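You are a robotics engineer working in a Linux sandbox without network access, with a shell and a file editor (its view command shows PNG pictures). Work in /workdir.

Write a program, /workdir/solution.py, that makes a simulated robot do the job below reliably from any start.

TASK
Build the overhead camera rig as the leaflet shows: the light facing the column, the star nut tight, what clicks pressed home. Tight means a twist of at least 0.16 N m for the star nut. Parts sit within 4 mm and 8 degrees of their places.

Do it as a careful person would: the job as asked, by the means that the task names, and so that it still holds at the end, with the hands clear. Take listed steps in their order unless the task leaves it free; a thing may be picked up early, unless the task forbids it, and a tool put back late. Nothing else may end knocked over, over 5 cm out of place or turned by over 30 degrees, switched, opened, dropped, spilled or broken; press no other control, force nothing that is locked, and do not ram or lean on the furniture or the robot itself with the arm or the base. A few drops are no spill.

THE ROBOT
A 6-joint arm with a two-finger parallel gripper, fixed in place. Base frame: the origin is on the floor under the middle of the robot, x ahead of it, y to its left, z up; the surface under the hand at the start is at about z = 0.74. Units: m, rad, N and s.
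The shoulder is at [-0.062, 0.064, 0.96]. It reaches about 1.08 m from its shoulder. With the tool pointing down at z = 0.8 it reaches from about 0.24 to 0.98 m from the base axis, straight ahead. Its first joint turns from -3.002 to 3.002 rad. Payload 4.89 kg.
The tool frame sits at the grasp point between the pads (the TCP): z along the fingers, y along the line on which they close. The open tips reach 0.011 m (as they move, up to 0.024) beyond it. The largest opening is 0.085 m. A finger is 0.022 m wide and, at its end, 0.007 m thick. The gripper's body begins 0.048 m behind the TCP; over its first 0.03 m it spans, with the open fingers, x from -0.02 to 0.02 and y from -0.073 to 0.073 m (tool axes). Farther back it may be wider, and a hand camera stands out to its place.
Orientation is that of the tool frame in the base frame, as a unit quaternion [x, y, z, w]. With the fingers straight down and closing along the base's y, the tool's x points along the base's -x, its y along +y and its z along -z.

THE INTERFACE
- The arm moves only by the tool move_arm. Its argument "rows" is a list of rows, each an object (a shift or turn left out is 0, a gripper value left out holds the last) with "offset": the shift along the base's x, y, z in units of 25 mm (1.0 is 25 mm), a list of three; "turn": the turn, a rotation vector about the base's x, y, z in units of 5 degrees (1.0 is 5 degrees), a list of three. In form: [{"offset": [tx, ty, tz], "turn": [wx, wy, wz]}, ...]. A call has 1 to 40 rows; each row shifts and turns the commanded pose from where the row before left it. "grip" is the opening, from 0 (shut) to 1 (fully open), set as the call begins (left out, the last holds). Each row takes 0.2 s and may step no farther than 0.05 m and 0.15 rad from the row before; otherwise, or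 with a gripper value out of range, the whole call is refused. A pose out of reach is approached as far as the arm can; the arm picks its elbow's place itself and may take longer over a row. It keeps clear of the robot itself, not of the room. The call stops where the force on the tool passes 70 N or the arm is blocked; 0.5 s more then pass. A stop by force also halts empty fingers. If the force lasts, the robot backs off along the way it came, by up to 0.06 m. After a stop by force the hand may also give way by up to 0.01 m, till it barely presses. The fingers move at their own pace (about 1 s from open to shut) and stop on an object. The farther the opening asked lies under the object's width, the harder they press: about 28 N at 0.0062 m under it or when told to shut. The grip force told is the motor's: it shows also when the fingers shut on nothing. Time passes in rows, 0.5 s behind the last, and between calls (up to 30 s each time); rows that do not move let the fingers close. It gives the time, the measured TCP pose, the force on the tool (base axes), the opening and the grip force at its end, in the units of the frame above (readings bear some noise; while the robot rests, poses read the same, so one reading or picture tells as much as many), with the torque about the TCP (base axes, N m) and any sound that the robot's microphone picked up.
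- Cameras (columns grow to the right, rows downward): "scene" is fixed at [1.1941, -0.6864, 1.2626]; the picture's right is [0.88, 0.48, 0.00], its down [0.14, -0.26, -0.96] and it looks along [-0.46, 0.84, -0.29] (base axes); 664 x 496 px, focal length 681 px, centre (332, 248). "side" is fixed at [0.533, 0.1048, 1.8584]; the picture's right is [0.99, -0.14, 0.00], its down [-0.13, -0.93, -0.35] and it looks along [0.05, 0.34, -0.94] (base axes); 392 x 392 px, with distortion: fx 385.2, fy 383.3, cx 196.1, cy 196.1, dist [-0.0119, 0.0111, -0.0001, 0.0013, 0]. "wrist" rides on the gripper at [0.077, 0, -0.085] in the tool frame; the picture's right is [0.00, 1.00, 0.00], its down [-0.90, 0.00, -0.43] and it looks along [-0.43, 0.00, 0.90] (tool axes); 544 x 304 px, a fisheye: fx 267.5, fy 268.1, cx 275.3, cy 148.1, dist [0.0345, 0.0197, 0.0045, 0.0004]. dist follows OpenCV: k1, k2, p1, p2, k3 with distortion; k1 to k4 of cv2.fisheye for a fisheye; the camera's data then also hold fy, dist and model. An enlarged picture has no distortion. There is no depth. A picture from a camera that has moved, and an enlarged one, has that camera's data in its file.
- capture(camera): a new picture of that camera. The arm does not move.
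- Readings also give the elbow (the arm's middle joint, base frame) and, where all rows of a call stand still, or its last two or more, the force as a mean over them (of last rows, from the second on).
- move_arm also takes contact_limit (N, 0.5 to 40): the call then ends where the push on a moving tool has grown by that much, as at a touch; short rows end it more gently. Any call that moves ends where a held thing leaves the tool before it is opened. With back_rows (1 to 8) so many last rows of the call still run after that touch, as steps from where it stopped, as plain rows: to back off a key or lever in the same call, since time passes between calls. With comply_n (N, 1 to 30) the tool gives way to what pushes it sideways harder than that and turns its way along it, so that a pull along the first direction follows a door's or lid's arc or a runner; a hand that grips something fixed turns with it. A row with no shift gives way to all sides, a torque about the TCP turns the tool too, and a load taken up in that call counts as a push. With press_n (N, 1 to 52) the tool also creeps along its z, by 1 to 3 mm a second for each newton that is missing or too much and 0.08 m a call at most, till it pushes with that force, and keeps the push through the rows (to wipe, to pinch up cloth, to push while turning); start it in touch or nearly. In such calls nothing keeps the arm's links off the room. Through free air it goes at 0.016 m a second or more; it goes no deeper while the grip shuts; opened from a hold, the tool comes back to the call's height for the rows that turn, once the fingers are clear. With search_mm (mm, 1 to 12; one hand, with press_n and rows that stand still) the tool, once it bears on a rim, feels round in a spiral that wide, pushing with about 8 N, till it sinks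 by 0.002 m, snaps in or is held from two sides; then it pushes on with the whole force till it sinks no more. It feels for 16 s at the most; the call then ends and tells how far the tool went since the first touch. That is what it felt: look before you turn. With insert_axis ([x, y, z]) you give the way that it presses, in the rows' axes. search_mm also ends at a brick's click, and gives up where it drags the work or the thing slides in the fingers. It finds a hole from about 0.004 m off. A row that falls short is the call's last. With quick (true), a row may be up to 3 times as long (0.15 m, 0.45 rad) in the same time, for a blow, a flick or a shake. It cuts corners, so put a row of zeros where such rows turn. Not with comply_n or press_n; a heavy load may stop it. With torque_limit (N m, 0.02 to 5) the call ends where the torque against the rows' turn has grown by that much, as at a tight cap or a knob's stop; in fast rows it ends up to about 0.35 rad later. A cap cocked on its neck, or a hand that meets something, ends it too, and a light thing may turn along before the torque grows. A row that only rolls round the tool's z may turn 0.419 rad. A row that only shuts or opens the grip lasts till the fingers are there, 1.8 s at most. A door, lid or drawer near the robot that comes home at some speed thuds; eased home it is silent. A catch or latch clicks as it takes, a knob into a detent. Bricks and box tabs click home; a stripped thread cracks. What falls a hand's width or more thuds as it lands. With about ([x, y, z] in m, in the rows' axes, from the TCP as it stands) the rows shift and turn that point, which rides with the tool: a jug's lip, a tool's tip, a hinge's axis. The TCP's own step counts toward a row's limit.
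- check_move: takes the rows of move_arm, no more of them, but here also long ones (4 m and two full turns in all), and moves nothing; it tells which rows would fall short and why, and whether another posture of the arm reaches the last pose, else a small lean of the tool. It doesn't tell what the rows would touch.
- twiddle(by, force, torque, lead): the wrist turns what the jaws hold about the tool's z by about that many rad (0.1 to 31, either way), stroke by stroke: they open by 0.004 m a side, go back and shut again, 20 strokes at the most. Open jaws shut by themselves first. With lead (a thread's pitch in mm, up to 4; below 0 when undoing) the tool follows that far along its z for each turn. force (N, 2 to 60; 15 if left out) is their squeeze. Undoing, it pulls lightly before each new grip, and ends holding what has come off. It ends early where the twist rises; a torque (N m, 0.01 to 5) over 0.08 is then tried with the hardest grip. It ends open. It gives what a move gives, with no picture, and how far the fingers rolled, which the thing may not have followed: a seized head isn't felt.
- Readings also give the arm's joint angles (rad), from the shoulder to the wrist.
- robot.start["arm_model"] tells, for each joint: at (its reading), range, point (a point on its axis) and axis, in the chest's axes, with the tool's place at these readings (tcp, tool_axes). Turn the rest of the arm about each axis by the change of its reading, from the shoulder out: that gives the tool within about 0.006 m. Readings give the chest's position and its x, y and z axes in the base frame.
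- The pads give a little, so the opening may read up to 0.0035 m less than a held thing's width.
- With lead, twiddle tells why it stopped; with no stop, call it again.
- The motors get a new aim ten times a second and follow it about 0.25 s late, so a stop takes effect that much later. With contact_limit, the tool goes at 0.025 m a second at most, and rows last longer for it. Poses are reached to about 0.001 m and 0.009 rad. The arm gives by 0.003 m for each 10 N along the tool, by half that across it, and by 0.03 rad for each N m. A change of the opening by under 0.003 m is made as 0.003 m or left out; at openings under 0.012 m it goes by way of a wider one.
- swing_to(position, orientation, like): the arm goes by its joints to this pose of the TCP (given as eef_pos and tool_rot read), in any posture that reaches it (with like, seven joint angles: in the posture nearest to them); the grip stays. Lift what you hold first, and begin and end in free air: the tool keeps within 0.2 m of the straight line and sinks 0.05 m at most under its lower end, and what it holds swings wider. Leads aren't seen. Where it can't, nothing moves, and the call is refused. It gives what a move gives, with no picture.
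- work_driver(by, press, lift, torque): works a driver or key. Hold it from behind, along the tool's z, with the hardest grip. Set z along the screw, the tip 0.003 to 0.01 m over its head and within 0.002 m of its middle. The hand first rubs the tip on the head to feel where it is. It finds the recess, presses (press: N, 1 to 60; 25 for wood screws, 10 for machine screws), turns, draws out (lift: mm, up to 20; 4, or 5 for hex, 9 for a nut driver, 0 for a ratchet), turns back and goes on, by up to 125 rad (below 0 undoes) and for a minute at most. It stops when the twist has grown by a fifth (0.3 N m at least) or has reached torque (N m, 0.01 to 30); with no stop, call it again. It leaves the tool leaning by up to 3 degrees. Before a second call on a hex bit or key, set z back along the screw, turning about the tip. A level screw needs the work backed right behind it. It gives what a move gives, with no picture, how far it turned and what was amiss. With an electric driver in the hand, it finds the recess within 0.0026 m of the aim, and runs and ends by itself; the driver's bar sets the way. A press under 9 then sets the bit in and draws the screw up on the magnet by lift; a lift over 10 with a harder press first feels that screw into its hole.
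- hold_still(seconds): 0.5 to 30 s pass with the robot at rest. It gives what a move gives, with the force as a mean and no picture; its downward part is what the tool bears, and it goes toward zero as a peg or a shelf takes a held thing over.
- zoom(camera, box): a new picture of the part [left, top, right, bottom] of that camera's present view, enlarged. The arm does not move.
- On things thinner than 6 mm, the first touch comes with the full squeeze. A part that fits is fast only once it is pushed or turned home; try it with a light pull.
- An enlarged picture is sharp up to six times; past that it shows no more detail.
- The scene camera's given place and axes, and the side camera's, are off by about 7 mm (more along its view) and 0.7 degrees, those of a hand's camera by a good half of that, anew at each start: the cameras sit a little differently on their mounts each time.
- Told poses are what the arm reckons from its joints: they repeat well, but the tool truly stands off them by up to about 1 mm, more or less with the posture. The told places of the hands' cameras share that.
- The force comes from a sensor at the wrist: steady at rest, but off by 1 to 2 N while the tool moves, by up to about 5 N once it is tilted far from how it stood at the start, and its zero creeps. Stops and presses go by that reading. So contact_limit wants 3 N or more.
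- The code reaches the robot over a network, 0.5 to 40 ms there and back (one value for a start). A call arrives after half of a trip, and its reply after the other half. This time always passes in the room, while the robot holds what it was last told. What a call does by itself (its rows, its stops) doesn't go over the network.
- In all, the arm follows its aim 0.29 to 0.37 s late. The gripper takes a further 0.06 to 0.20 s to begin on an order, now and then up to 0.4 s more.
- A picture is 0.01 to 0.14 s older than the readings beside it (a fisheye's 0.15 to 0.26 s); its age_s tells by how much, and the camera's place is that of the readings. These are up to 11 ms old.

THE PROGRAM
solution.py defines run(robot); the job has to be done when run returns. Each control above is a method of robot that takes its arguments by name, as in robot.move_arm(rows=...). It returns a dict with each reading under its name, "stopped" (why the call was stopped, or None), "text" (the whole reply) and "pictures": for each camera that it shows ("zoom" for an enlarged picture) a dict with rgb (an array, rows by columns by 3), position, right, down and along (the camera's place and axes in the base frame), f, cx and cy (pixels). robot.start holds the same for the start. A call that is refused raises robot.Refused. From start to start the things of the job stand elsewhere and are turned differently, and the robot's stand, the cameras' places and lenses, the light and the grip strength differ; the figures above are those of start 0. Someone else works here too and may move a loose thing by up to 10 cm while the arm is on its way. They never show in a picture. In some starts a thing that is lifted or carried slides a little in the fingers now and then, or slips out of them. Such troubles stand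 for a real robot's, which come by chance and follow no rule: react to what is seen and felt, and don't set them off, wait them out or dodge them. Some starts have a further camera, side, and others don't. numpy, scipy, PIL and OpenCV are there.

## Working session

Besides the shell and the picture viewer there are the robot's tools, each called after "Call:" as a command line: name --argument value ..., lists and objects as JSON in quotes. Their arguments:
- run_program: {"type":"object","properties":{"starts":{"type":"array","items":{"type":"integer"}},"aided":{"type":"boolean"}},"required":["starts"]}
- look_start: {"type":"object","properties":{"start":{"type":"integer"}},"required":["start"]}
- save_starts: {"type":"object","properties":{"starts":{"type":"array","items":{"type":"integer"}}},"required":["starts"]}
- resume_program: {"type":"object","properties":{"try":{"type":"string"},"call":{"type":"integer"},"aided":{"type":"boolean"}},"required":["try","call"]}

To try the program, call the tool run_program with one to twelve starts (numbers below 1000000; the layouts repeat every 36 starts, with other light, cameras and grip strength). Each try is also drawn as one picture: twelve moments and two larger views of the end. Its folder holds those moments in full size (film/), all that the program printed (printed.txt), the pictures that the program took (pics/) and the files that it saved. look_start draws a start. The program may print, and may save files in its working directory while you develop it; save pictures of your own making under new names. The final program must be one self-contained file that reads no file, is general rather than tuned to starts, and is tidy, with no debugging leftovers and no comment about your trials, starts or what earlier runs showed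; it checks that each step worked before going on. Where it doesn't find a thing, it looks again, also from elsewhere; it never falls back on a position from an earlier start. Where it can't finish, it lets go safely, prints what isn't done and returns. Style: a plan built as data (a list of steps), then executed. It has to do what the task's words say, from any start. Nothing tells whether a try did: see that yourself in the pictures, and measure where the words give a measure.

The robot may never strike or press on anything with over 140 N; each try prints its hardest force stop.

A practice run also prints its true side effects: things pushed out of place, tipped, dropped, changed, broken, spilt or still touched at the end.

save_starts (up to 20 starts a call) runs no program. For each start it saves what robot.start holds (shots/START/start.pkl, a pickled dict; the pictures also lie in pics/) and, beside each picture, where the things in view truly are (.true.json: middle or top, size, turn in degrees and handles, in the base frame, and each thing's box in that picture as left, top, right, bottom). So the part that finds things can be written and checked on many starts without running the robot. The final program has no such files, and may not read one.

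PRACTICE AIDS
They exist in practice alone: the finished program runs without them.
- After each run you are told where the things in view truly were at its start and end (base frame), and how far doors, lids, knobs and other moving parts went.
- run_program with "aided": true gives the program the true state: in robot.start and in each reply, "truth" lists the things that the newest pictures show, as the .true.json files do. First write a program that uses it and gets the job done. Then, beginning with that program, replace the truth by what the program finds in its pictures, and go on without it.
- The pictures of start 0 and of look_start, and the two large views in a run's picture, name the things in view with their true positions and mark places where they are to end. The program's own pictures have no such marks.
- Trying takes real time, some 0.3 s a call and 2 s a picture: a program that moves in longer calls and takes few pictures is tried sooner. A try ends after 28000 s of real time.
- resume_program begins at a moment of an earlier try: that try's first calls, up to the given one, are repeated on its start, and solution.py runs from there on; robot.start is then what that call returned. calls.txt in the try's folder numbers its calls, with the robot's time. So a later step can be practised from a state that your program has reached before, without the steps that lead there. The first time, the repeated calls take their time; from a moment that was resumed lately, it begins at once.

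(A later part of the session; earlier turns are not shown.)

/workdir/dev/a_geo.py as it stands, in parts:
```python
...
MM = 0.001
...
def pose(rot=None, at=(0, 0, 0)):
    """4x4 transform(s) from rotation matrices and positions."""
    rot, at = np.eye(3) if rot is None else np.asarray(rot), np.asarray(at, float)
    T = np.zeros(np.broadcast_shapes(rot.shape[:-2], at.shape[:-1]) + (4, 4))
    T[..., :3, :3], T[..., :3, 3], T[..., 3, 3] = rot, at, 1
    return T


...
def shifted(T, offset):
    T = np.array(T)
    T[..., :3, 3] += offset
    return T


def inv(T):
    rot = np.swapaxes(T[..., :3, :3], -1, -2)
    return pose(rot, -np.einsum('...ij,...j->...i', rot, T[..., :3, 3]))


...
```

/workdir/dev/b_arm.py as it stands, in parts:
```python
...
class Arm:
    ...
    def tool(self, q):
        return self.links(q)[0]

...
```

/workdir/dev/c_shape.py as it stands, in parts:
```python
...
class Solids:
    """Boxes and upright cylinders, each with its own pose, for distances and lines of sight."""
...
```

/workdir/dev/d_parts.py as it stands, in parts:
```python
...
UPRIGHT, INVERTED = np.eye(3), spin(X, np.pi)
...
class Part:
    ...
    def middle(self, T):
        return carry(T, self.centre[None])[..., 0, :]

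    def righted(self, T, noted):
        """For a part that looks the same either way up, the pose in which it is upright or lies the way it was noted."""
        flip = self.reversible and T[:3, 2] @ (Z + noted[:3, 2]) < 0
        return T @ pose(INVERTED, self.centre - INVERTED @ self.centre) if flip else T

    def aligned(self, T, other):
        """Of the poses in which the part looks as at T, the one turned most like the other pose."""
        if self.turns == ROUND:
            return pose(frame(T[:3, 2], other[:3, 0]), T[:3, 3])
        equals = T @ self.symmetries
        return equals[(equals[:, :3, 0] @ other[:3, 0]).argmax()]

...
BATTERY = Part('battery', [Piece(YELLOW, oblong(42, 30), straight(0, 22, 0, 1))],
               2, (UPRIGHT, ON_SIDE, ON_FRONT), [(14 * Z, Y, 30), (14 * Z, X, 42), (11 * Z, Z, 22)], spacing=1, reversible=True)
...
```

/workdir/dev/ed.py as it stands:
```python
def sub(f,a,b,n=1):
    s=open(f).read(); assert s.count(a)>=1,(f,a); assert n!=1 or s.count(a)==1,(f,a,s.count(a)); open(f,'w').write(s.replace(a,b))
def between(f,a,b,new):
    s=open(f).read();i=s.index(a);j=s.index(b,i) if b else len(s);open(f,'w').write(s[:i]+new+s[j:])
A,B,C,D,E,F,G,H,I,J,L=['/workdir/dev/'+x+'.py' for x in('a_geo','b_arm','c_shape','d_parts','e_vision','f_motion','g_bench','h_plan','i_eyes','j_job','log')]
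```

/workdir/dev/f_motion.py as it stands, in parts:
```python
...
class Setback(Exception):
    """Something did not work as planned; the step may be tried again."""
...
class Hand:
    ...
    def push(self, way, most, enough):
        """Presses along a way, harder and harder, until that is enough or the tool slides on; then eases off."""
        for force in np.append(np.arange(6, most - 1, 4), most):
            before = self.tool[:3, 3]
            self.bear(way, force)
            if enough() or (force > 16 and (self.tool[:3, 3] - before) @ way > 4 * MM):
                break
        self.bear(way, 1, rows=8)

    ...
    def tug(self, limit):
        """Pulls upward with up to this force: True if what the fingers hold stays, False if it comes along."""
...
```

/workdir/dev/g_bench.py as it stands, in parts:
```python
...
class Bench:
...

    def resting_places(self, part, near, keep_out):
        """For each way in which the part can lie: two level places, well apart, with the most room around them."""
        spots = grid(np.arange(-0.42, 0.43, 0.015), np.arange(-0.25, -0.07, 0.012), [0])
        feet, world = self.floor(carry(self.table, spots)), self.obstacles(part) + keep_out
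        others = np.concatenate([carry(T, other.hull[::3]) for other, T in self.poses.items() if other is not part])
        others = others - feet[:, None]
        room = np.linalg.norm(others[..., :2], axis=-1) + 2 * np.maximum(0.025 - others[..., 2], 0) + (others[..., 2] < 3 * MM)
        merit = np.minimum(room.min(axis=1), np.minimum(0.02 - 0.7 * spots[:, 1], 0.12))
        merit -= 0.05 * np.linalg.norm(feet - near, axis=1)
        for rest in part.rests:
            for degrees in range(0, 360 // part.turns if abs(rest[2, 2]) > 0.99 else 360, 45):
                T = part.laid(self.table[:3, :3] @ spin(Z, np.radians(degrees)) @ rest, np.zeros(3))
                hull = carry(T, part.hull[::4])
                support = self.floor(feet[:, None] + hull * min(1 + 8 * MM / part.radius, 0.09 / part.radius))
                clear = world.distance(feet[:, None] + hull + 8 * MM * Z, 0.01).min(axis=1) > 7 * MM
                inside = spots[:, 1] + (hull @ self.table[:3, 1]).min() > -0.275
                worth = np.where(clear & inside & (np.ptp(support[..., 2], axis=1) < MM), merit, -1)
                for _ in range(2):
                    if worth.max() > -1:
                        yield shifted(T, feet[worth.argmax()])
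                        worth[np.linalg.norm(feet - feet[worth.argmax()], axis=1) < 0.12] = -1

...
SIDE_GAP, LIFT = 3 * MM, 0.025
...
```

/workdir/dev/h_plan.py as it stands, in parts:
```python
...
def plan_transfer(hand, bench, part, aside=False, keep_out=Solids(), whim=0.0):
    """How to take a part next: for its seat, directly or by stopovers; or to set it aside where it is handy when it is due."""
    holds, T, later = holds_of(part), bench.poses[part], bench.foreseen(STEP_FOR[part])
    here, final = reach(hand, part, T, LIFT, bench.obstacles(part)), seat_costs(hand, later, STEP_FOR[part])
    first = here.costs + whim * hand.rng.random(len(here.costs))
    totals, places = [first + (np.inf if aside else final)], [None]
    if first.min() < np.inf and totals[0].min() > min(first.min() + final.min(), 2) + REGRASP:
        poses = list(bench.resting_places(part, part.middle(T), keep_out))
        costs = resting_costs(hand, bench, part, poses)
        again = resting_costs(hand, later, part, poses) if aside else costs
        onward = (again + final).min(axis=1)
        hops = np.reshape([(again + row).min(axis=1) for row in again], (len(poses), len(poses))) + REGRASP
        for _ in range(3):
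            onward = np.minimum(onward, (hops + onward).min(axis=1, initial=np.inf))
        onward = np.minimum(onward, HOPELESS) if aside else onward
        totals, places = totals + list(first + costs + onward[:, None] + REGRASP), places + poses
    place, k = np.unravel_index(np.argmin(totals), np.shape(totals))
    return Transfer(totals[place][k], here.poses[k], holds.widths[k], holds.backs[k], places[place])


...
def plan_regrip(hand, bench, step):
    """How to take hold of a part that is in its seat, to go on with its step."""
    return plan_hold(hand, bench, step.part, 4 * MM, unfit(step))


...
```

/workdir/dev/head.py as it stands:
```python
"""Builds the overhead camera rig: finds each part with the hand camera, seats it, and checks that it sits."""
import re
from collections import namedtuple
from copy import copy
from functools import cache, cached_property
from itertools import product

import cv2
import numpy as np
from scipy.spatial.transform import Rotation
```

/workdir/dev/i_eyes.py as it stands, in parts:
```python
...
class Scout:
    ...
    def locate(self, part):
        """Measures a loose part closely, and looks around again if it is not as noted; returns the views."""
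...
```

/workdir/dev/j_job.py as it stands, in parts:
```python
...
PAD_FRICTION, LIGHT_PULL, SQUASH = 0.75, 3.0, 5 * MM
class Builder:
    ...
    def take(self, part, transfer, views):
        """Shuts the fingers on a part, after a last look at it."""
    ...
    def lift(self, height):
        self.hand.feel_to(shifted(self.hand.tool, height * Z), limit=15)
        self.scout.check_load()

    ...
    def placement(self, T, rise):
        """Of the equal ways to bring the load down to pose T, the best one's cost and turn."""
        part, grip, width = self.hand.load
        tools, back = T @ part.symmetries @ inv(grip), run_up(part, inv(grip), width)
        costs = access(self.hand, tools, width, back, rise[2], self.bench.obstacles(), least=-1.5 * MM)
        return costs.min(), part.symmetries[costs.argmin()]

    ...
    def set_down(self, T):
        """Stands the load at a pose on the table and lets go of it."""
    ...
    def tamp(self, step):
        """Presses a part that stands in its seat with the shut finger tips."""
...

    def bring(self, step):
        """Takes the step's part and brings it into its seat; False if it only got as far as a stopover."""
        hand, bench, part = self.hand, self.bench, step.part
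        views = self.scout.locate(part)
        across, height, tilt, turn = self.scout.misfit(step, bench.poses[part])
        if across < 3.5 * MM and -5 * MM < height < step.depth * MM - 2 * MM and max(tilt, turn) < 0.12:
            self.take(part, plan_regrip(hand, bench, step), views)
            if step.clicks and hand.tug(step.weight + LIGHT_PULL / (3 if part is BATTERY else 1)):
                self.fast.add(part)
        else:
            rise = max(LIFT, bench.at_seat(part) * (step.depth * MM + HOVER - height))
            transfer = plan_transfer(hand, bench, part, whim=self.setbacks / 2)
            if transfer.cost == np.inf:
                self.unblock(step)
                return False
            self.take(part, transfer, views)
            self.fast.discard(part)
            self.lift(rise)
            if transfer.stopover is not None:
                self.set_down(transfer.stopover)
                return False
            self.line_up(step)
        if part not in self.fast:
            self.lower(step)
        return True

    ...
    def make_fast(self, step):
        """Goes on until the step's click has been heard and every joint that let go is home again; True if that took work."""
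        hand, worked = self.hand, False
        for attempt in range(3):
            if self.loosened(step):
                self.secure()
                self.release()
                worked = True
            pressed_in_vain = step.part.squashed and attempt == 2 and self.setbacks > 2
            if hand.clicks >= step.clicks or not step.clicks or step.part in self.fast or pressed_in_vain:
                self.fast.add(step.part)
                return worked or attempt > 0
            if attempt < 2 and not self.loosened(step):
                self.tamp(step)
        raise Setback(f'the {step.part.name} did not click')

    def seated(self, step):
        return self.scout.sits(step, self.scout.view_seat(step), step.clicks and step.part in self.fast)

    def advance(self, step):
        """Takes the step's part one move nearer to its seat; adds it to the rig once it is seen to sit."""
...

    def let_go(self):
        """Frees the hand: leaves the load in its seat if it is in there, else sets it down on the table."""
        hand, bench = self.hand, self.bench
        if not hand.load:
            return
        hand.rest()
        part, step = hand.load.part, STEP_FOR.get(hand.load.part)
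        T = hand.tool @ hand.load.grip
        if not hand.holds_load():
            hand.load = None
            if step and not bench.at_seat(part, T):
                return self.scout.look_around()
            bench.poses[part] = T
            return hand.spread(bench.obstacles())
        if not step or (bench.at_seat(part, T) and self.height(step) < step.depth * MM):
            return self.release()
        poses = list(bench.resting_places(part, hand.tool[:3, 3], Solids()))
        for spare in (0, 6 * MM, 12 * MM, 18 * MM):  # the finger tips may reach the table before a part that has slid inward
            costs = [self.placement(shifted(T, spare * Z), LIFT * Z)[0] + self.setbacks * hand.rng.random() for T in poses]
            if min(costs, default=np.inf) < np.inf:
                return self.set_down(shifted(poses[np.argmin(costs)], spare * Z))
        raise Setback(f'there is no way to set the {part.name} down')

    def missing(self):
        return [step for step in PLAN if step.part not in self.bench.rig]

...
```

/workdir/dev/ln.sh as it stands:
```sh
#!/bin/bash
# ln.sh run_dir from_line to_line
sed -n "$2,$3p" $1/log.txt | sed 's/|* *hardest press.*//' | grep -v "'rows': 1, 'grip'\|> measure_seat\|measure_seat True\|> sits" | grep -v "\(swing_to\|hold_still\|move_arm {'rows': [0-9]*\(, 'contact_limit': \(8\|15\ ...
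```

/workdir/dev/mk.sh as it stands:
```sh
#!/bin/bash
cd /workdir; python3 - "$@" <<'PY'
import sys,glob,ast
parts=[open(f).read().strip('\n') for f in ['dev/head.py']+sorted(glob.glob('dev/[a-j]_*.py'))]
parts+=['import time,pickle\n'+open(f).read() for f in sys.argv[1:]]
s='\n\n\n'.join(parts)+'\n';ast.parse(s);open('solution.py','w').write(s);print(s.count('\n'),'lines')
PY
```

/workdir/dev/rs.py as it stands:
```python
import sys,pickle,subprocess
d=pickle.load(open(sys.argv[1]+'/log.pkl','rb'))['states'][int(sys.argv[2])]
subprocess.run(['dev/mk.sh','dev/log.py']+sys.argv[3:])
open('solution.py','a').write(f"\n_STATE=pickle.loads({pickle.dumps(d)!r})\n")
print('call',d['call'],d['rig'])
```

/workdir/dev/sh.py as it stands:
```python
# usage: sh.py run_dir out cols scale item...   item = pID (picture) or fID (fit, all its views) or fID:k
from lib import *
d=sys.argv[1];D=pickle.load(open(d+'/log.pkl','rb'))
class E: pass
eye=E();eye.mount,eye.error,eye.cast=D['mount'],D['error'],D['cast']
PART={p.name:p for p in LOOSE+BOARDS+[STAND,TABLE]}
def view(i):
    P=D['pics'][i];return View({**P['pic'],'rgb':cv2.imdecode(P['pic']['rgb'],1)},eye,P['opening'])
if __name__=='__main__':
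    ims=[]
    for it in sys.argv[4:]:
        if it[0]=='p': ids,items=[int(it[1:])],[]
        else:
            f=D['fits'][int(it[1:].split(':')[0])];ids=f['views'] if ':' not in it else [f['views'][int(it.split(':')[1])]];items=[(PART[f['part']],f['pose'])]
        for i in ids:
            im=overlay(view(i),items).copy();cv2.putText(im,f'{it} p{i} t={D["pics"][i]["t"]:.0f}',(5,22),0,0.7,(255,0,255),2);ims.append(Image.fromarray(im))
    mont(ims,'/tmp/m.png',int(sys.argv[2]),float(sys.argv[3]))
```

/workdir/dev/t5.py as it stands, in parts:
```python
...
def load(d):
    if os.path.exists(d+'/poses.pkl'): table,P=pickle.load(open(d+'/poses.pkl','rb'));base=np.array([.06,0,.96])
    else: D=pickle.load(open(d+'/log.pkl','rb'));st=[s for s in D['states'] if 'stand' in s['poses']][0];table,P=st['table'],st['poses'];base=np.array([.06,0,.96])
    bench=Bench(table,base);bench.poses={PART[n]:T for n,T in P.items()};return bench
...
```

```bash
cd /workdir/dev; python3 - <<'E'
from ed import *
between(D,"    def righted(self, T, noted):","    def aligned(",'''    def upended(self, T):
        return T @ pose(INVERTED, self.centre - INVERTED @ self.centre)

    def righted(self, T, noted):
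        """For a part that looks the same either way up, the pose in which it lies the way it was noted, or else upright."""
        return self.upended(T) if self.reversible and T[:3, 2] @ (2 * noted[:3, 2] + Z) < 0 else T

''')
sub(J,'''            self.take(part, plan_regrip(hand, bench, step), views)
            if step.clicks and hand.tug(step.weight + LIGHT_PULL / (3 if part is BATTERY else 1)):
                self.fast.add(part)
''','''            self.take_in_seat(step, views)
''')
sub(J,'''    def bring(self, step):''','''    def take_in_seat(self, step, views):
        """Takes hold of a part in its seat and tries with a light pull whether it has clicked home."""
        self.take(step.part, plan_regrip(self.hand, self.bench, step), views)
        if step.clicks and self.hand.tug(step.weight + LIGHT_PULL / (3 if step.part is BATTERY else 1)):
            self.fast.add(step.part)

    def bring(self, step):''')
sub(J,'''                self.tamp(step)
        raise Setback(f'the {step.part.name} did not click')''','''                self.tamp(step)
        if step.part.reversible:  # it may be upside down, which does not show: unless it is fast, lift it out to turn it over
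            self.take_in_seat(step, self.scout.locate(step.part))
            if step.part not in self.fast:
                hand.load = hand.load._replace(grip=step.part.upended(hand.load.grip))
                self.lift(LIFT)
        raise Setback(f'the {step.part.name} did not click')''')
sub(F,"            if enough() or (force > 16","            if enough() or self.stopped or (force > 16")
E
cd ..; grep -h "press_n" runs/03[678]*/log.txt | grep -v search_mm | grep "stopped" | cut -c1-250 | head; dev/mk.sh dev/log.py; python3 dev/rs.py runs/038_start44 14
```

```text
1226.6    #571 move_arm {'rows': 28, 'press_n': 6.4} [457.3 584.3 777.6] F [-0.1 -0.8  0.3] M [0.11, -0.02, 0.02] w 0.0 31.5 stopped in row 24: the arm was blocked (forearm on something outside) the forearm leant on something, up to 79 N
2481 lines
2481 lines
call 679 ['stand', 'black column', 'silver column', 'boom', 'star nut', 'counterweight', 'camera']
```

Call:
resume_program --try "runs/038_start44" --call 679

```text
start 44: the program ran to its end; ended at 1695 s after 206 calls; force stops 0; side effects: rig battery is still touched; picture: runs/040_start44/film.png
truly, at the start (base frame, m): slate stand middle [0.431, 0.426, 0.762], turned 140.0 degrees; red boom middle [0.236, 0.645, 0.775], turned -46.0 degrees; counterweight middle [0.217, 0.818, 0.759], turned -45.0 degrees; small camera middle [0.748, 0.338, 0.779], turned 104.0 degrees; black column middle [0.318, 0.791, 0.806], turned -46.0 degrees; silver column middle [0.387, 0.719, 0.798], turned -46.0 degrees; star nut middle [0.47, 0.587, 0.75], turned 85.0 degrees; battery pack middle [0.62, 0.449, 0.751], turned -58.0 degrees; microphone middle [0.701, 0.269, 0.759], turned 68.0 degrees; foam windscreen middle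 [0.647, 0.257, 0.768], turned -51.0 degrees; video light middle [0.815, 0.248, 0.758], turned 75.0 degrees; leaflet middle [0.593, 0.573, 1.05], turned -45.0 degrees; column board middle [0.295, 0.7, 0.748], turned -46.0 degrees
truly, at the end (base frame, m): slate stand middle [0.431, 0.426, 0.762], turned 140.0 degrees; red boom middle [0.479, 0.386, 0.945], turned 139.0 degrees; counterweight middle [0.553, 0.321, 0.946], turned -35.0 degrees; small camera middle [0.414, 0.443, 0.94], turned 140.0 degrees; black column middle [0.504, 0.364, 0.816], turned -131.0 degrees; silver column middle [0.504, 0.364, 0.904], turned -131.0 degrees; star nut middle [0.504, 0.364, 0.949], turned 85.0 degrees; battery pack middle [0.414, 0.444, 1.003], turned -40.0 degrees; microphone middle [0.701, 0.269, 0.759], turned 94.0 degrees; foam windscreen middle [0.647, 0.257, 0.768], turned -51.0 degrees; video light middle [0.815, 0.248, 0.758], turned 80.0 degrees; leaflet middle [0.593, 0.573, 1.05], turned -45.0 degrees; column board middle [0.295, 0.7, 0.748], turned -46.0 degrees; camera board middle [0.682, 0.251, 0.748], turned -50.0 degrees
setback: the battery did not click
setback: there is no way to set the battery down
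setback: there is no way to set the battery down
setback: there is no way to set the battery down
setback: there is no way to set the battery down
setback: there is no way to set the battery down
setback: there is no way to set the battery down
setback: there is no way to set the battery down
setback: there is no way to set the battery down
setback: there is no way to set the battery down
setback: there is no way to set the battery down
setback: there is no way to set the battery down
setback: there is no way to set the battery down
setback: there is no way to set the battery down
setback: there is no way to set the battery down
setback: there is no way to set the battery down
setback: there is no way to set the battery down
not done: battery, microphone, windscreen, light
cpu 31
```

```bash
cd /workdir/dev; python3 - <<'E'
from ed import *
sub(G,'''    def resting_places(self, part, near, keep_out):
        """For each way in which the part can lie: two level places, well apart, with the most room around them."""''','''    def resting_places(self, part, rests, near, keep_out=Solids()):
        """For each of these ways for the part to lie: two level places, well apart, with the most room around them."""''')
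sub(G,"        for rest in part.rests:\n            for degrees","        for rest in rests:\n            for degrees")
sub(H,"bench.resting_places(part, part.middle(T), keep_out)","bench.resting_places(part, part.rests, part.middle(T), keep_out)")
between(J,"        poses = list(bench.resting_places(part, hand.tool","    def missing(",'''        self.set_down(self.nearest_rest())

''')
sub(J,'''    def let_go(self):''','''    def nearest_rest(self):
        """A pose on the table to which the load can be brought as it is held; a little higher if the fingers stand out."""
        hand, bench, (part, grip, _) = self.hand, self.bench, self.hand.load
        for rests in (part.rests, [(inv(bench.table) @ hand.tool @ grip)[:3, :3]]):
            places = list(bench.resting_places(part, rests, hand.tool[:3, 3]))
            for spare in np.arange(4) * 6 * MM:
                poses = [shifted(T, spare * Z) for T in places]
                costs = [self.placement(T, LIFT * Z)[0] + self.setbacks * hand.rng.random() for T in poses]
                if min(costs, default=np.inf) < np.inf:
                    return poses[np.argmin(costs)]
        raise Setback(f'there is no way to set the {part.name} down')

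    def let_go(self):''')
E
cd ..; grep -n "resting_places" dev/*.py | cut -c1-150; dev/mk.sh dev/log.py; grep "= state" runs/040_start44/log.txt | head -3; python3 dev/rs.py runs/040_start44 1
```

```text
dev/g_bench.py:65:    def resting_places(self, part, rests, near, keep_out=Solids()):
dev/h_plan.py:54:        poses = list(bench.resting_places(part, part.rests, part.middle(T), keep_out))
dev/j_job.py:450:            places = list(bench.resting_places(part, rests, hand.tool[:3, 3]))
2488 lines
1339.4 = state 0 call 680
1671.7 = state 1 call 869
1673.0 = state 2 call 870
2488 lines
call 869 ['stand', 'black column', 'silver column', 'boom', 'star nut', 'counterweight', 'camera']
```

Call:
resume_program --try "runs/040_start44" --call 869

```text
start 44: the program ran to its end; ended at 4586 s after 1457 calls; force stops 1, the hardest at 70 N; side effects: none; picture: runs/041_start44/film.png
truly, at the start (base frame, m): slate stand middle [0.431, 0.426, 0.762], turned 140.0 degrees; red boom middle [0.236, 0.645, 0.775], turned -46.0 degrees; counterweight middle [0.217, 0.818, 0.759], turned -45.0 degrees; small camera middle [0.748, 0.338, 0.779], turned 104.0 degrees; black column middle [0.318, 0.791, 0.806], turned -46.0 degrees; silver column middle [0.387, 0.719, 0.798], turned -46.0 degrees; star nut middle [0.47, 0.587, 0.75], turned 85.0 degrees; battery pack middle [0.62, 0.449, 0.751], turned -58.0 degrees; microphone middle [0.701, 0.269, 0.759], turned 68.0 degrees; foam windscreen middle [0.647, 0.257, 0.768], turned -51.0 degrees; video light middle [0.815, 0.248, 0.758], turned 75.0 degrees; leaflet middle [0.593, 0.573, 1.05], turned -45.0 degrees; column board middle [0.295, 0.7, 0.748], turned -46.0 degrees
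truly, at the end (base frame, m): slate stand middle [0.431, 0.426, 0.762], turned 140.0 degrees; red boom middle [0.477, 0.385, 0.945], turned 143.0 degrees; counterweight middle [0.555, 0.325, 0.947], turned -36.0 degrees; small camera middle [0.408, 0.436, 0.94], turned 144.0 degrees; black column middle [0.503, 0.365, 0.816], turned -129.0 degrees; silver column middle [0.503, 0.365, 0.904], turned -129.0 degrees; star nut middle [0.503, 0.365, 0.949], turned 88.0 degrees; battery pack middle [0.445, 0.413, 0.953], turned -40.0 degrees; microphone middle [0.701, 0.269, 0.759], turned 94.0 degrees; foam windscreen middle [0.647, 0.257, 0.768], turned -51.0 degrees; video light middle [0.815, 0.248, 0.758], turned 80.0 degrees; camera board middle [0.682, 0.251, 0.748], turned -50.0 degrees; lemon oil bottle middle [0.838, -0.128, 0.806], turned -45.0 degrees; chilli oil bottle middle [0.898, -0.068, 0.806], turned -45.0 degrees; dome nut middle [0.778, -0.188, 0.758], turned -45.0 degrees
setback: the battery is not to be found
setback: the battery is not to be found
setback: the battery is not to be found
setback: the battery is not to be found
setback: the battery is not to be found
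setback: the battery is not to be found
setback: the battery is not to be found
setback: the battery is not to be found
setback: the battery is not to be found
setback: the battery is not to be found
setback: the battery is not to be found
not done: battery, microphone, windscreen, light
cpu 588
```

```bash
cd /workdir; W=200 dev/ln.sh runs/041_start44 1 130 | grep -v "fit [0-9]* \(micro\|light\|wind\)"
```

```text
1670.2 = state 0 call 870
1673.4 > advance battery #872
1691.8 follow boom True [-0.8 -0.63 4.02]
1691.8 fit 0 camera [0,1] q=0.43 n=282 moved [-0 -0 -0.] [0 -0 -0.] at [408.1 436.75 939.56] tilt 0.4
1691.8 follow camera True [-4.88 -6.16 0.89]
1691.8 transfer microphone 5.97 w 0.022 z [-0 -0.97 -0.26] at [0 21.06 32.64] stop None
1691.8 transfer windscreen 0.48 w 0.036000000000000004 z [0 0 -1.] at [0 0 31.77] stop None
1691.8 transfer light 6.08 w 0.056 z [0.97 0 -0.26] at [-17.08 0 69.58] stop (array([375.,-190.,8.]),array([-0.,0.,1.]))
1691.8 > locate battery #880
1719.2 fit 1 battery [2,3] q=0.13 n=385 moved [5.35 -1.69 0.28] [-12 6.78 -11.42] at [427.59 429.26 994.17] tilt 165.8
1719.2 fit 2 battery [2,3] q=0.17 n=340 moved [-0.12 0.2 0.34] [0.64 -0.97 0.09] at [431.67 420.28 983.94] tilt 142.3
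1719.2 > look_around #889
1761.4 fit 3 stand [4,5,6,7,8,9,10] q=0.54 n=1067 moved [-0.56 0.21 -0.53] [-0.04 0.08 -0.09] at [431.7 427.06 761.53] tilt 0.2
1761.4 > identify #914
1761.4 fit 4 battery [4,5,6,7,8,9,10] q=0 n=191 moved [4.71 -0.88 -1.44] [4.05 8.35 0.73] at [412.36 436.34 975.36] tilt 9.0
1761.4 poses {stan: [432,427,762],colu: [295,700,748],came: [408,437,939],blac: [504,366,816],silv: [504,365,903],boom: [477,387,948],coun: [557,328,953],star: [503,365,949],ligh: [816,249,759],micr: 
1761.4 > look_around #914
1814.6 fit 7 stand [11,12,13,14,15,16,17] q=0.65 n=815 moved [0.45 0.17 -0.22] [-0.09 -0.07 -0.07] at [432.14 427.24 761.31] tilt 0.1
1814.6 > identify #938
1814.6 fit 8 battery [11,12,13,14,15,16,17] q=0 n=99 moved [-0.28 -1.23 -0.05] [-1.22 0.71 -1.33] at [407.57 436.52 976.49] tilt 1.5
1814.6 poses {stan: [432,427,761],colu: [295,700,748],came: [408,438,939],blac: [505,366,816],silv: [504,365,903],boom: [477,387,948],coun: [557,328,953],star: [503,366,949],ligh: [815,248,759],micr: 
1814.6 > look_around #938
1860.6 fit 11 stand [18,19,20,21,22,23,24] q=0.54 n=920 moved [-0.09 -0.4 0.37] [0.01 0.02 0.07] at [432.05 426.83 761.68] tilt 0.1
1860.6 > identify #961
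1860.6 fit 12 battery [18,19,20,21,22,23,24] q=0 n=129 moved [4.65 -3.22 4.07] [4.56 4.62 -0.04] at [412.5 434.06 980.99] tilt 6.1
1860.6 poses {stan: [432,427,762],colu: [295,700,748],came: [408,437,939],blac: [505,365,816],silv: [504,365,903],boom: [477,387,948],coun: [557,328,953],star: [503,365,949],ligh: [816,249,759],micr: 
1860.6 > look_around #961
1900.3 fit 15 stand [25,26,27,28,29,30,31] q=0.59 n=867 moved [0.71 0.62 -0.4] [0.06 -0.12 -0.07] at [432.77 427.45 761.28] tilt 0.2
1900.3 > identify #984
1900.3 fit 16 battery [25,26,27,28,29,30,31] q=0 n=101 moved [-3.02 -0.34 -1.38] [1.05 2.41 -9.79] at [405.08 437.38 975.1] tilt 2.2
1900.3 poses {stan: [433,427,761],colu: [295,700,748],came: [408,438,939],blac: [505,366,816],silv: [504,365,903],boom: [477,387,948],coun: [557,328,953],star: [504,366,949],ligh: [815,249,759],micr: 
1900.3 > look_around #984
1948.4 fit 19 stand [32,33,34,35,36,37,38] q=0.55 n=894 moved [-0.66 -0.45 0.53] [-0.04 0.03 0.08] at [432.11 427 761.82] tilt 0.1
1948.4 > identify #1007
1948.4 fit 20 battery [32,33,34,35,36,37,38] q=0.06 n=223 moved [-1.53 1.61 0.25] [-0.05 -0.65 -0.13] at [406.02 438.98 977.28] tilt 1.1
1948.4 poses {stan: [432,427,762],colu: [295,700,748],came: [408,437,939],blac: [505,366,816],silv: [504,365,904],boom: [477,387,948],coun: [557,328,954],star: [503,365,949],ligh: [815,249,759],micr: 
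1948.4 ! Setback in locate the battery is not to be found
1948.4 ! Setback in advance the battery is not to be found
1948.4 = state 1 call 1007
1948.4 > advance battery #1007
1971 follow boom False [0 0 0.]
1971 fit 23 camera [39,40] q=0.40 n=377 moved [-0 -0 0.] [0 -0 -0.] at [407.97 436.86 940.43] tilt 0.2
1971 follow camera True [0.17 -0.37 1.15]
1971 > locate battery #1015
1971 > look_around #1015
2013 fit 24 stand [41,42,43,44,45,46,47] q=0.58 n=950 moved [-0.97 -0.4 -0.06] [-0.09 -0.01 -0.11] at [431.14 426.6 761.76] tilt 0.0
2013 > identify #1039
2013 fit 25 battery [41,42,43,44,45,46,47] q=0 n=298 moved [5.14 4.51 -2.51] [2.04 1.39 -1.55] at [411.98 441.4 975.59] tilt 2.2
2013 poses {stan: [431,427,762],colu: [295,700,748],came: [407,437,940],blac: [504,365,816],silv: [503,364,904],boom: [476,387,948],coun: [556,327,954],star: [502,365,949],ligh: [815,248,759],micr: [7
2013 > look_around #1039
2055.9 fit 28 stand [48,49,50,51,52,53,54] q=0.56 n=1100 moved [1.35 0.5 -0.07] [-0.02 -0.01 0.1] at [432.49 427.11 761.69] tilt 0.0
2055.9 > identify #1062
2055.9 fit 29 battery [48,49,50,51,52,53,54] q=0.15 n=110 moved [1.41 -0.42 -2.03] [-0.07 1.8 0.32] at [409.55 437.01 976.] tilt 1.6
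2055.9 poses {stan: [432,427,762],colu: [295,700,748],came: [408,437,940],blac: [505,366,816],silv: [504,365,904],boom: [477,387,948],coun: [557,328,954],star: [503,366,949],ligh: [816,249,759],micr: 
2055.9 > look_around #1062
2106.2 fit 32 stand [55,56,57,58,59,60,61] q=0.56 n=978 moved [-0.45 -0.47 0.08] [-0.01 -0.09 -0.04] at [432.05 426.63 761.77] tilt 0.1
2106.2 > identify #1086
2106.2 fit 33 battery [55,56,57,58,59,60,61] q=0 n=149 moved [2.2 -3.73 1.01] [8.84 2.63 -0.95] at [409.57 433.27 979.08] tilt 9.0
2106.2 poses {stan: [432,427,762],colu: [295,700,748],came: [408,437,940],blac: [504,365,817],silv: [503,365,904],boom: [476,387,949],coun: [556,328,954],star: [503,365,949],ligh: [815,248,759],micr: 
2106.2 > look_around #1086
2150.6 fit 36 stand [62,63,64,65,66,67,68] q=0.58 n=835 moved [0.06 0.35 0.01] [0.02 0.08 0.07] at [432.1 426.99 761.78] tilt 0.0
2150.6 > identify #1109
2150.6 fit 37 battery [62,63,64,65,66,67,68] q=0.15 n=98 moved [-0.07 -1.59 0.48] [1.42 0.92 0.92] at [407.66 435.65 978.59] tilt 1.5
2150.6 poses {stan: [432,427,762],colu: [295,700,748],came: [408,437,940],blac: [505,366,816],silv: [504,365,904],boom: [477,387,948],coun: [557,328,954],star: [503,366,949],ligh: [816,249,760],wind: 
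2150.6 > look_around #1109
2198.1 fit 40 stand [69,70,71,72,73,74,75] q=0.55 n=906 moved [-0.26 -0.48 0.1] [-0.03 -0.04 -0.06] at [431.84 426.51 761.88] tilt 0.1
2198.1 > identify #1132
2198.1 fit 41 battery [69,70,71,72,73,74,75] q=0 n=107 moved [-0.94 -5.45 -3.36] [0.12 0.08 -0.23] at [406.38 431.45 974.82] tilt 0.2
2198.1 poses {stan: [432,427,762],colu: [295,700,748],came: [408,437,940],blac: [504,365,817],silv: [503,365,904],boom: [476,387,949],coun: [556,328,954],star: [503,365,950],ligh: [815,248,760],micr: 
2198.1 ! Setback in locate the battery is not to be found
2198.1 ! Setback in advance the battery is not to be found
2198.1 = state 2 call 1132
2198.1 > advance battery #1132
2222.4 follow boom False [0 0 0.]
2222.4 fit 44 camera [76,77] q=0.42 n=378 moved [-0 -0 0.] [0 -0 0.] at [408.29 436.55 940.23] tilt 0.2
2222.4 follow camera True [0.79 -0.24 -0.21]
2222.4 > locate battery #1140
2222.4 > look_around #1140
2258.6 fit 45 stand [78,79,80,81,82,83,84] q=0.58 n=822 moved [0.4 0.42 -0.14] [-0.15 -0.06 0.04] at [432.24 426.93 761.73] tilt 0.2
2258.6 > identify #1163
2258.6 fit 46 battery [78,79,80,81,82,83,84] q=0.15 n=98 moved [-0.58 -1.87 0.58] [1.6 0.58 1.03] at [407.88 435.49 978.37] tilt 1.7
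2258.6 poses {stan: [432,427,762],colu: [295,700,748],came: [409,437,940],blac: [505,366,817],silv: [504,365,904],boom: [476,388,949],coun: [557,329,954],star: [503,366,950],ligh: [816,249,760],micr: 
2258.6 > look_around #1163
2307.2 fit 49 stand [85,86,87,88,89,90,91] q=0.57 n=842 moved [-0.49 -0.62 0.07] [0.06 0.03 -0.06] at [431.76 426.31 761.8] tilt 0.1
2307.2 > identify #1187
2307.2 fit 50 battery [85,86,87,88,89,90,91] q=0 n=109 moved [-1.56 -4.81 -3.82] [-0.48 -0.73 -1.03] at [406.53 431.73 974.06] tilt 0.8
2307.2 poses {stan: [432,426,762],colu: [295,700,748],came: [408,437,940],blac: [504,365,817],silv: [503,365,904],boom: [476,387,949],coun: [556,328,954],star: [502,365,950],ligh: [815,248,759],micr: 
```

```bash
cd /workdir; head -8 runs/041_start44/log.txt | cut -c1-220; grep -B14 "= state 1 " runs/040_start44/log.txt | cut -c1-220; grep -n "^86[5-9]\|^87[0-2]" runs/040_start44/calls.txt | cut -c1-200; head -3 runs/040_start44/calls.txt | cut -c1-200; tail -2 runs/040_start44/calls.txt | cut -c1-200
```

```text
1670.2 = state 0 call 870
1673.4    #872 move_arm {'rows': 1, 'grip': 1.0} [ 426.2  437.  1019.2] F [ 0.5  0.4 -0.9] M [-0.05, 0.08, 0.0] w 0.0848 0.0  
1673.4 > advance battery #872
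1673.4 > measure_seat battery #872
1691.8    follow boom True [-0.8  -0.63  4.02]
1691.8   fit 0 camera [0, 1] q=0.43 n=282 moved [-0. -0. -0.] [ 0. -0. -0.] at [408.1  436.75 939.56] tilt 0.4
1691.8    follow camera True [-4.88 -6.16  0.89]
1691.8    measure_seat True
1653.7    #856 move_arm {'rows': 1, 'grip': 0.518} [ 413.   422.4 1035.2] F [0.8 1.5 0.1] M [-0.21, 0.15, 0.05] w 0.044 0.1  
1658.4   fit 33 battery [21, 22, 23] q=0.79 n=289 moved [0.84 0.3  0.24] [0.08 0.23 0.09] at [414.93 443.53 975.7 ] tilt 1.6
1658.4   fit 34 battery [23] q=0.78 n=100 moved [ 0.25 -0.2   0.51] [-0.03  0.08  0.03] at [415.18 443.32 976.21] tilt 1.5
1659.4    #860 move_arm {'rows': 1} [ 413.9  444.8 1027.1] F [0.2 0.3 0. ] M [-0.03, 0.04, 0.03] w 0.044 0.1  
1661.6    #861 move_arm {'rows': 7, 'contact_limit': 6} [ 414.2  443.9 1000.1] F [ 0.   0.3 -0.2] M [-0.04, 0.01, 0.02] w 0.044 0.0  
1662.9    #862 move_arm {'rows': 1, 'grip': 0.0} [ 414.1  443.9 1000.1] F [ 0.2  0.4 -0.2] M [-0.05, 0.05, 0.01] w 0.03 29.2  
1664.4    #863 move_arm {'rows': 4} [ 414.2  443.8 1000.8] F [ 0.7  0.5 -0.1] M [-0.08, 0.12, 0.01] w 0.03 29.8  
1665.9    #864 move_arm {'rows': 4} [ 414.2  443.9 1001.9] F [ 0.8  0.4 -0.1] M [-0.04, 0.12, 0.01] w 0.03 29.8  
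1667.4    #865 move_arm {'rows': 4} [ 414.3  443.8 1003. ] F [ 1.1  0.4 -0.8] M [-0.08, 0.13, 0.01] w 0.03 29.5  
1669.0    #866 move_arm {'rows': 4} [ 414.3  443.9 1003.6] F [ 0.7  0.5 -1. ] M [-0.09, 0.09, 0.01] w 0.03 29.7  
1670.7    #867 move_arm {'rows': 5, 'contact_limit': 15} [ 414.1  443.8 1028.4] F [ 0.4  0.5 -1.2] M [-0.06, 0.07, -0.01] w 0.03 29.8  
1671.7   fit 35 battery [24] q=0.81 n=95 moved [ 0.  0. -0.] [-0.  0. -0.] at [ 414.6   444.03 1002.2 ] tilt 179.2
1671.7    load 0.8 N moved [-0.62 -0.17  1.58] [-0.25 -0.76  0.07]
1671.7 ! Setback in advance the battery did not click
1671.7 = state 1 call 869
865:865 1667.4 s move_arm
866:866 1669.0 s move_arm
867:867 1670.7 s move_arm
868:868 1671.7 s hold_still
869:869 1671.7 s zoom
870:870 1673.0 s hold_still
871:871 1674.5 s hold_still
872:872 1676.0 s hold_still
1 1.4 s move_arm
2 4.4 s move_arm
3 5.4 s hold_still
884 1693.9 s hold_still
885 1695.5 s hold_still
```

```bash
cd /workdir; sed -n '/^def likeness/,/^def light_vote/p' dev/e_vision.py; python3 dev/sh.py runs/041_start44 4 0.8 p0 p1 p2 p3 p39 p40 p76 p77
```

```text
def likeness(part, poses, views, blur):
    """How well each of many poses explains the views' edges, within `blur`, and their colours (0 to 1)."""
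    edge_sum, colour_sum, edge_count, colour_count = np.zeros((4, len(poses)))
    n = part.SKETCH_EDGES
    for view in views:
        relative = (inv(view.camera) @ poses).astype(np.float32)
        middles = part.middle(relative)
        margin = part.radius * view.f / np.maximum(middles[:, 2:], 0.05) / 2
        framed = np.flatnonzero((np.abs(view.project(middles) - view.size / 2) < view.size / 2 + margin).all(axis=1))
        for chunk in np.array_split(framed, 1 + len(framed) // 2000) if len(framed) else ():
            points, colours = part.sketches(inv(relative[chunk])[:, :3, 3])
            spots = view.project(carry(relative[chunk], points))
            along = spots[:, n:2 * n] - spots[:, :n]
            heading = np.rint(np.arctan2(along[..., 1], along[..., 0]) * (view.HEADINGS / np.pi)).astype(np.intp) % view.HEADINGS
            cells = view.cells(spots[:, :n])
            off = view.edge_distances[(heading, *cells)] * (middles[chunk, 2:] / view.f / blur).astype(np.float32)
            clear = view.clear[cells]
            edge_sum[chunk] += (np.exp(-0.5 * off * off) * clear).sum(axis=1)
            edge_count[chunk] += clear.sum(axis=1)
            cells = view.cells(spots[:, 2 * n:])
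            clear = view.clear[cells]
            colour_sum[chunk] += (view.colours[(colours, *cells)] * clear).sum(axis=1) / 255
            colour_count[chunk] += clear.sum(axis=1)
    return edge_sum / (edge_count + 0.4 * n) * colour_sum / (colour_count + 2)


def matches(part, T, view, shift, blur, hiders):
    """The part's edge points that show in a view, with the picture's edges near them."""
    camera = nudged(view.camera, np.r_[shift, 0, 0, 0])
    relative = inv(camera) @ T
    seen, outline = part.seen_edges(inv(relative)[:3, 3])
    keep = np.flatnonzero(view.clear[view.cells(view.project(carry(relative, part.points[seen])))])
    keep = keep[::1 + len(keep) // 350]
    keep = keep[~hiders.hide(carry(T, part.points[seen[keep]] + part.lift[seen[keep]]), camera[:3, 3])]
    if len(keep) < 12:
        return None
    seen, rot = seen[keep], relative[:3, :3]
    points, tangents = carry(relative, part.points[seen]), part.tangents[seen] @ rot.T
    spots, across, worth = view.nearest_edges(points, tangents, part.bright[seen] @ rot.T, blur)
    planes = unit(np.c_[across, -(across * (spots - view.centre)).sum(axis=1) / view.f])
    weight = np.where(outline[keep], 1, 0.5) * np.linalg.norm(np.cross(tangents, unit(points)), axis=1)
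    by_part = np.c_[planes @ rot, np.cross(part.points[seen], planes @ rot)]
    return (planes * points).sum(axis=1), by_part, -np.c_[planes, np.cross(points, planes)], worth, weight


def colour_match(part, T, views, hiders):
    agree = total = 0
    for view in views:
        seen, facing = part.seen_skin((inv(T) @ view.camera)[:3, 3])
        points = carry(T, part.skin[seen] + part.normals[seen] * 0.2 * MM)
        cells = view.cells_of(points)
        weight = facing * view.clear[cells] * ~hiders.hide(points, view.camera[:3, 3])
        agree, total = agree + weight @ view.colours[(part.colours[seen], *cells)] / 255, total + weight.sum()
    return agree / (total + 1)


Fit = namedtuple('Fit', 'pose quality shown', defaults=[0])  # shown: how many edge points were in view
COARSE, FINE = np.array([3, 3, 2, 2, 1.5, 1, 1, 0.7, 0.5, 0.5]) * MM, np.array([1.5, 1, 0.7, 0.5, 0.4, 0.3, 0.3]) * MM


def leeway(shift, degrees, axes=np.eye(3)):
    """Weights that tie a pose to its guess: how far it may shift (mm) along and turn about the given axes."""
    turn = np.kron(np.eye(2), axes)
    return turn @ np.diag(np.r_[np.ones(3) * shift * MM, np.radians(np.ones(3) * degrees)] ** -2) @ turn.T


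FLAT = leeway((30, 30, 0.3), (0.1, 0.1, 5))


def refine(part, guess, views, hiders=Solids(), blurs=COARSE, tie=leeway(10, 15), calibrating=False):
    """Fits the part's edges to the views. Each view but the last may be slightly shifted, as the arm's readings are."""
    T, shifts, eye = guess, np.zeros((len(views), 3)), views[0].eye
    hiders = hiders.between(part.middle(guess), part.radius + 0.02, [view.camera[:3, 3] for view in views])
    for blur in blurs:
        H, g = np.zeros((12 + shifts.size,) * 2), np.zeros(12 + shifts.size)
        drift = inv(guess) @ T
        H[:6, :6], g[:6] = tie, tie @ np.r_[drift[:3, 3], rotvec(drift[:3, :3])]
        H[6:12, 6:12] = leeway(5, 0.6) if calibrating else leeway(1e-3, 1e-4)
        g[6:12] = calibrating * H[6:12, 6:12] @ eye.error
        stiffness = np.repeat(np.r_[np.full(len(views) - 1, 0.4), 0.4 if calibrating else 0.02] * MM, 3) ** -2
        H[12:, 12:], g[12:] = np.diag(stiffness), stiffness * shifts.ravel()
        found = total = 0
        for k, view in enumerate(views):
            match = matches(part, T, view, shifts[k], blur, hiders)
            if match is None:
                continue
            off, by_part, by_camera, worth, weight = match
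            J = np.c_[by_part, by_camera, by_camera[:, :3]]
            W = J.T * worth * weight * min(1, 60 / len(off)) / (0.6 * blur) ** 2
            columns = np.r_[:12, 12 + 3 * k:15 + 3 * k]
            H[np.ix_(columns, columns)] += W @ J
            g[columns] += W @ off
            found, total = found + worth @ weight, total + weight.sum()
        step = -np.linalg.solve(H, g)
        T, shifts = nudged(T, step[:6]), shifts + step[12:].reshape(-1, 3)
        if calibrating:
            eye.error = eye.error + step[6:12]
    return Fit(T, found / (total + 10) * np.sqrt(colour_match(part, T, views, hiders)), total)


def levelled(T):
    """The pose stood flat on the table."""
    return pose(frame(Z, T[:3, 0]), (*T[:2, 3], TABLE_HEIGHT))


def calibrate(guess, views, rng):
    """Finds the hand camera's error together with the stand's pose."""
    eye, best, error = views[0].eye, Fit(guess, 0), np.zeros(6)
    for scatter in (0, 1, 1, 1, 1, 0.6, 0.6, 0.3, 0.3):
        eye.error = error + rng.normal(size=6) * scatter * (3, 3, 6, 3, 3, 3) * MM
        fit = refine(STAND, levelled(best.pose), views, blurs=np.r_[6 * MM, 5 * MM, 4 * MM, COARSE], tie=FLAT, calibrating=True)
        if fit.quality > best.quality:
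            best, error = fit, eye.error
    eye.error = error
    return refine(STAND, levelled(best.pose), views, blurs=FINE, tie=FLAT, calibrating=True)


def distinct(part, poses, scores, count, apart_by):
    """Indices of the best poses, no two of them alike."""
    order = np.argsort(-scores)[:4000]
    middles, rot = part.middle(poses[order]), poses[order, :3, :3]
    alive, chosen = scores[order] > 0.4 * scores.max(), []
    while alive.any() and len(chosen) < count:
        k = alive.argmax()
        chosen.append(order[k])
        alike = np.einsum('nij,sij->ns', rot, rot[k] @ part.symmetries[:, :3, :3]).max(axis=1) > 1 + 2 * np.cos(0.5)
        alive &= ~(alike & (np.linalg.norm(middles - middles[k], axis=1) < apart_by))
    return np.array(chosen, int)


def search(part, views, feet, rng, hiders=Solids(), count=8):
    """The part's best fits to the views among poses that rest at these points (n, 3)."""
    views = [view for view in views if view.clear[view.cells_of(feet)].any()]
    turns, starts = max(18, int(part.radius / 4 / MM)), []
    for rest in part.rests:
        about = max(1, int(np.ceil(turns / part.turns))) if abs(rest[2, 2]) > 0.99 else turns
        rot = spin(Z, np.arange(about) * 2 * np.pi / about / (part.turns if about < turns else 1)) @ rest
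        at_origin = part.laid(rot, np.zeros((about, 3)))
        middles = feet + part.middle(at_origin[0])
        spots = feet[promising(part, views, middles) & (hiders.distance(middles) > 0)]
        for some in np.array_split(spots, 1 + len(spots) * about // 40000):
            poses = shifted(np.tile(at_origin, (len(some), 1, 1)), np.repeat(some, about, axis=0))
            starts.append(poses[np.argsort(-likeness(part, poses, views, 4 * MM))[:2500]])
    return sift(part, np.concatenate(starts), views, rng, hiders, count)


def scattered(part, T, rng, shift, degrees, axes=np.eye(3), count=6000):
    """Random poses around T, shifted (mm) along and turned about the given axes through the part's middle."""
    size = rng.random((count, 1))
    turn = Rotation.from_rotvec(rng.normal(size=(count, 3)) * size * np.radians(degrees) @ axes.T).as_matrix()
    rot = turn @ T[:3, :3]
    return pose(rot, part.middle(T) + rng.normal(size=(count, 3)) * size * shift * MM @ axes.T - rot @ part.centre)


def sift(part, poses, views, rng, hiders, count):
    """The best fits that grow from many rough poses."""
    if len(poses):
        poses = poses[distinct(part, poses, likeness(part, poses, views, 4 * MM), 6 * count, 0.012)]
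    if not len(poses):
        return []
    for size, blur in ((4, 3), (4, 2.5), (3, 2), (2, 1.5), (1.5, 1.2), (1, 1)):
        scale = size * MM * np.r_[1, 1, 1, [1 / part.radius] * 3]
        steps = rng.normal(size=(len(poses), 50, 6)) * scale * rng.random((len(poses), 50, 1))
        steps[:, 0] = 0
        turn = Rotation.from_rotvec(1.5 * steps[..., 3:].reshape(-1, 3)).as_matrix().reshape(len(poses), -1, 3, 3)
        rot = turn @ poses[:, None, :3, :3]
        trials = pose(rot, part.middle(poses)[:, None] + steps[..., :3] - rot @ part.centre)
        scores = likeness(part, trials.reshape(-1, 4, 4), views, blur * MM).reshape(len(poses), -1)
        poses = trials[np.arange(len(poses)), scores.argmax(axis=1)]
    best = distinct(part, poses, scores.max(axis=1), count, 0.008)
    return sorted((refine(part, T, views, hiders, COARSE[3:]) for T in poses[best]), key=lambda fit: -fit.quality)


def promising(part, views, middles):
    """Which points have some of the part's colours, and an edge, near them in the views that show them."""
    good, shown = np.zeros((2, len(middles)))
    for view in views:
        cells = view.cells_of(middles)
        scale = view.f / np.linalg.norm(middles - view.camera[:3, 3], axis=1)
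        coloured = np.uint8(view.colours[np.unique(part.colours)].max(axis=0) > 160)
        near_colour = cv2.distanceTransform(1 - cv2.erode(coloured, np.ones((3, 3))), cv2.DIST_L2, 3)[cells] < 10 * MM * scale
        near_edge = view.edge_distances[(slice(None), *cells)].min(axis=0) < 0.7 * part.radius * scale
        good, shown = good + near_colour * near_edge * view.clear[cells], shown + view.clear[cells]
    return good > 0.5 * shown


def light_vote(T, views, hiders):
```

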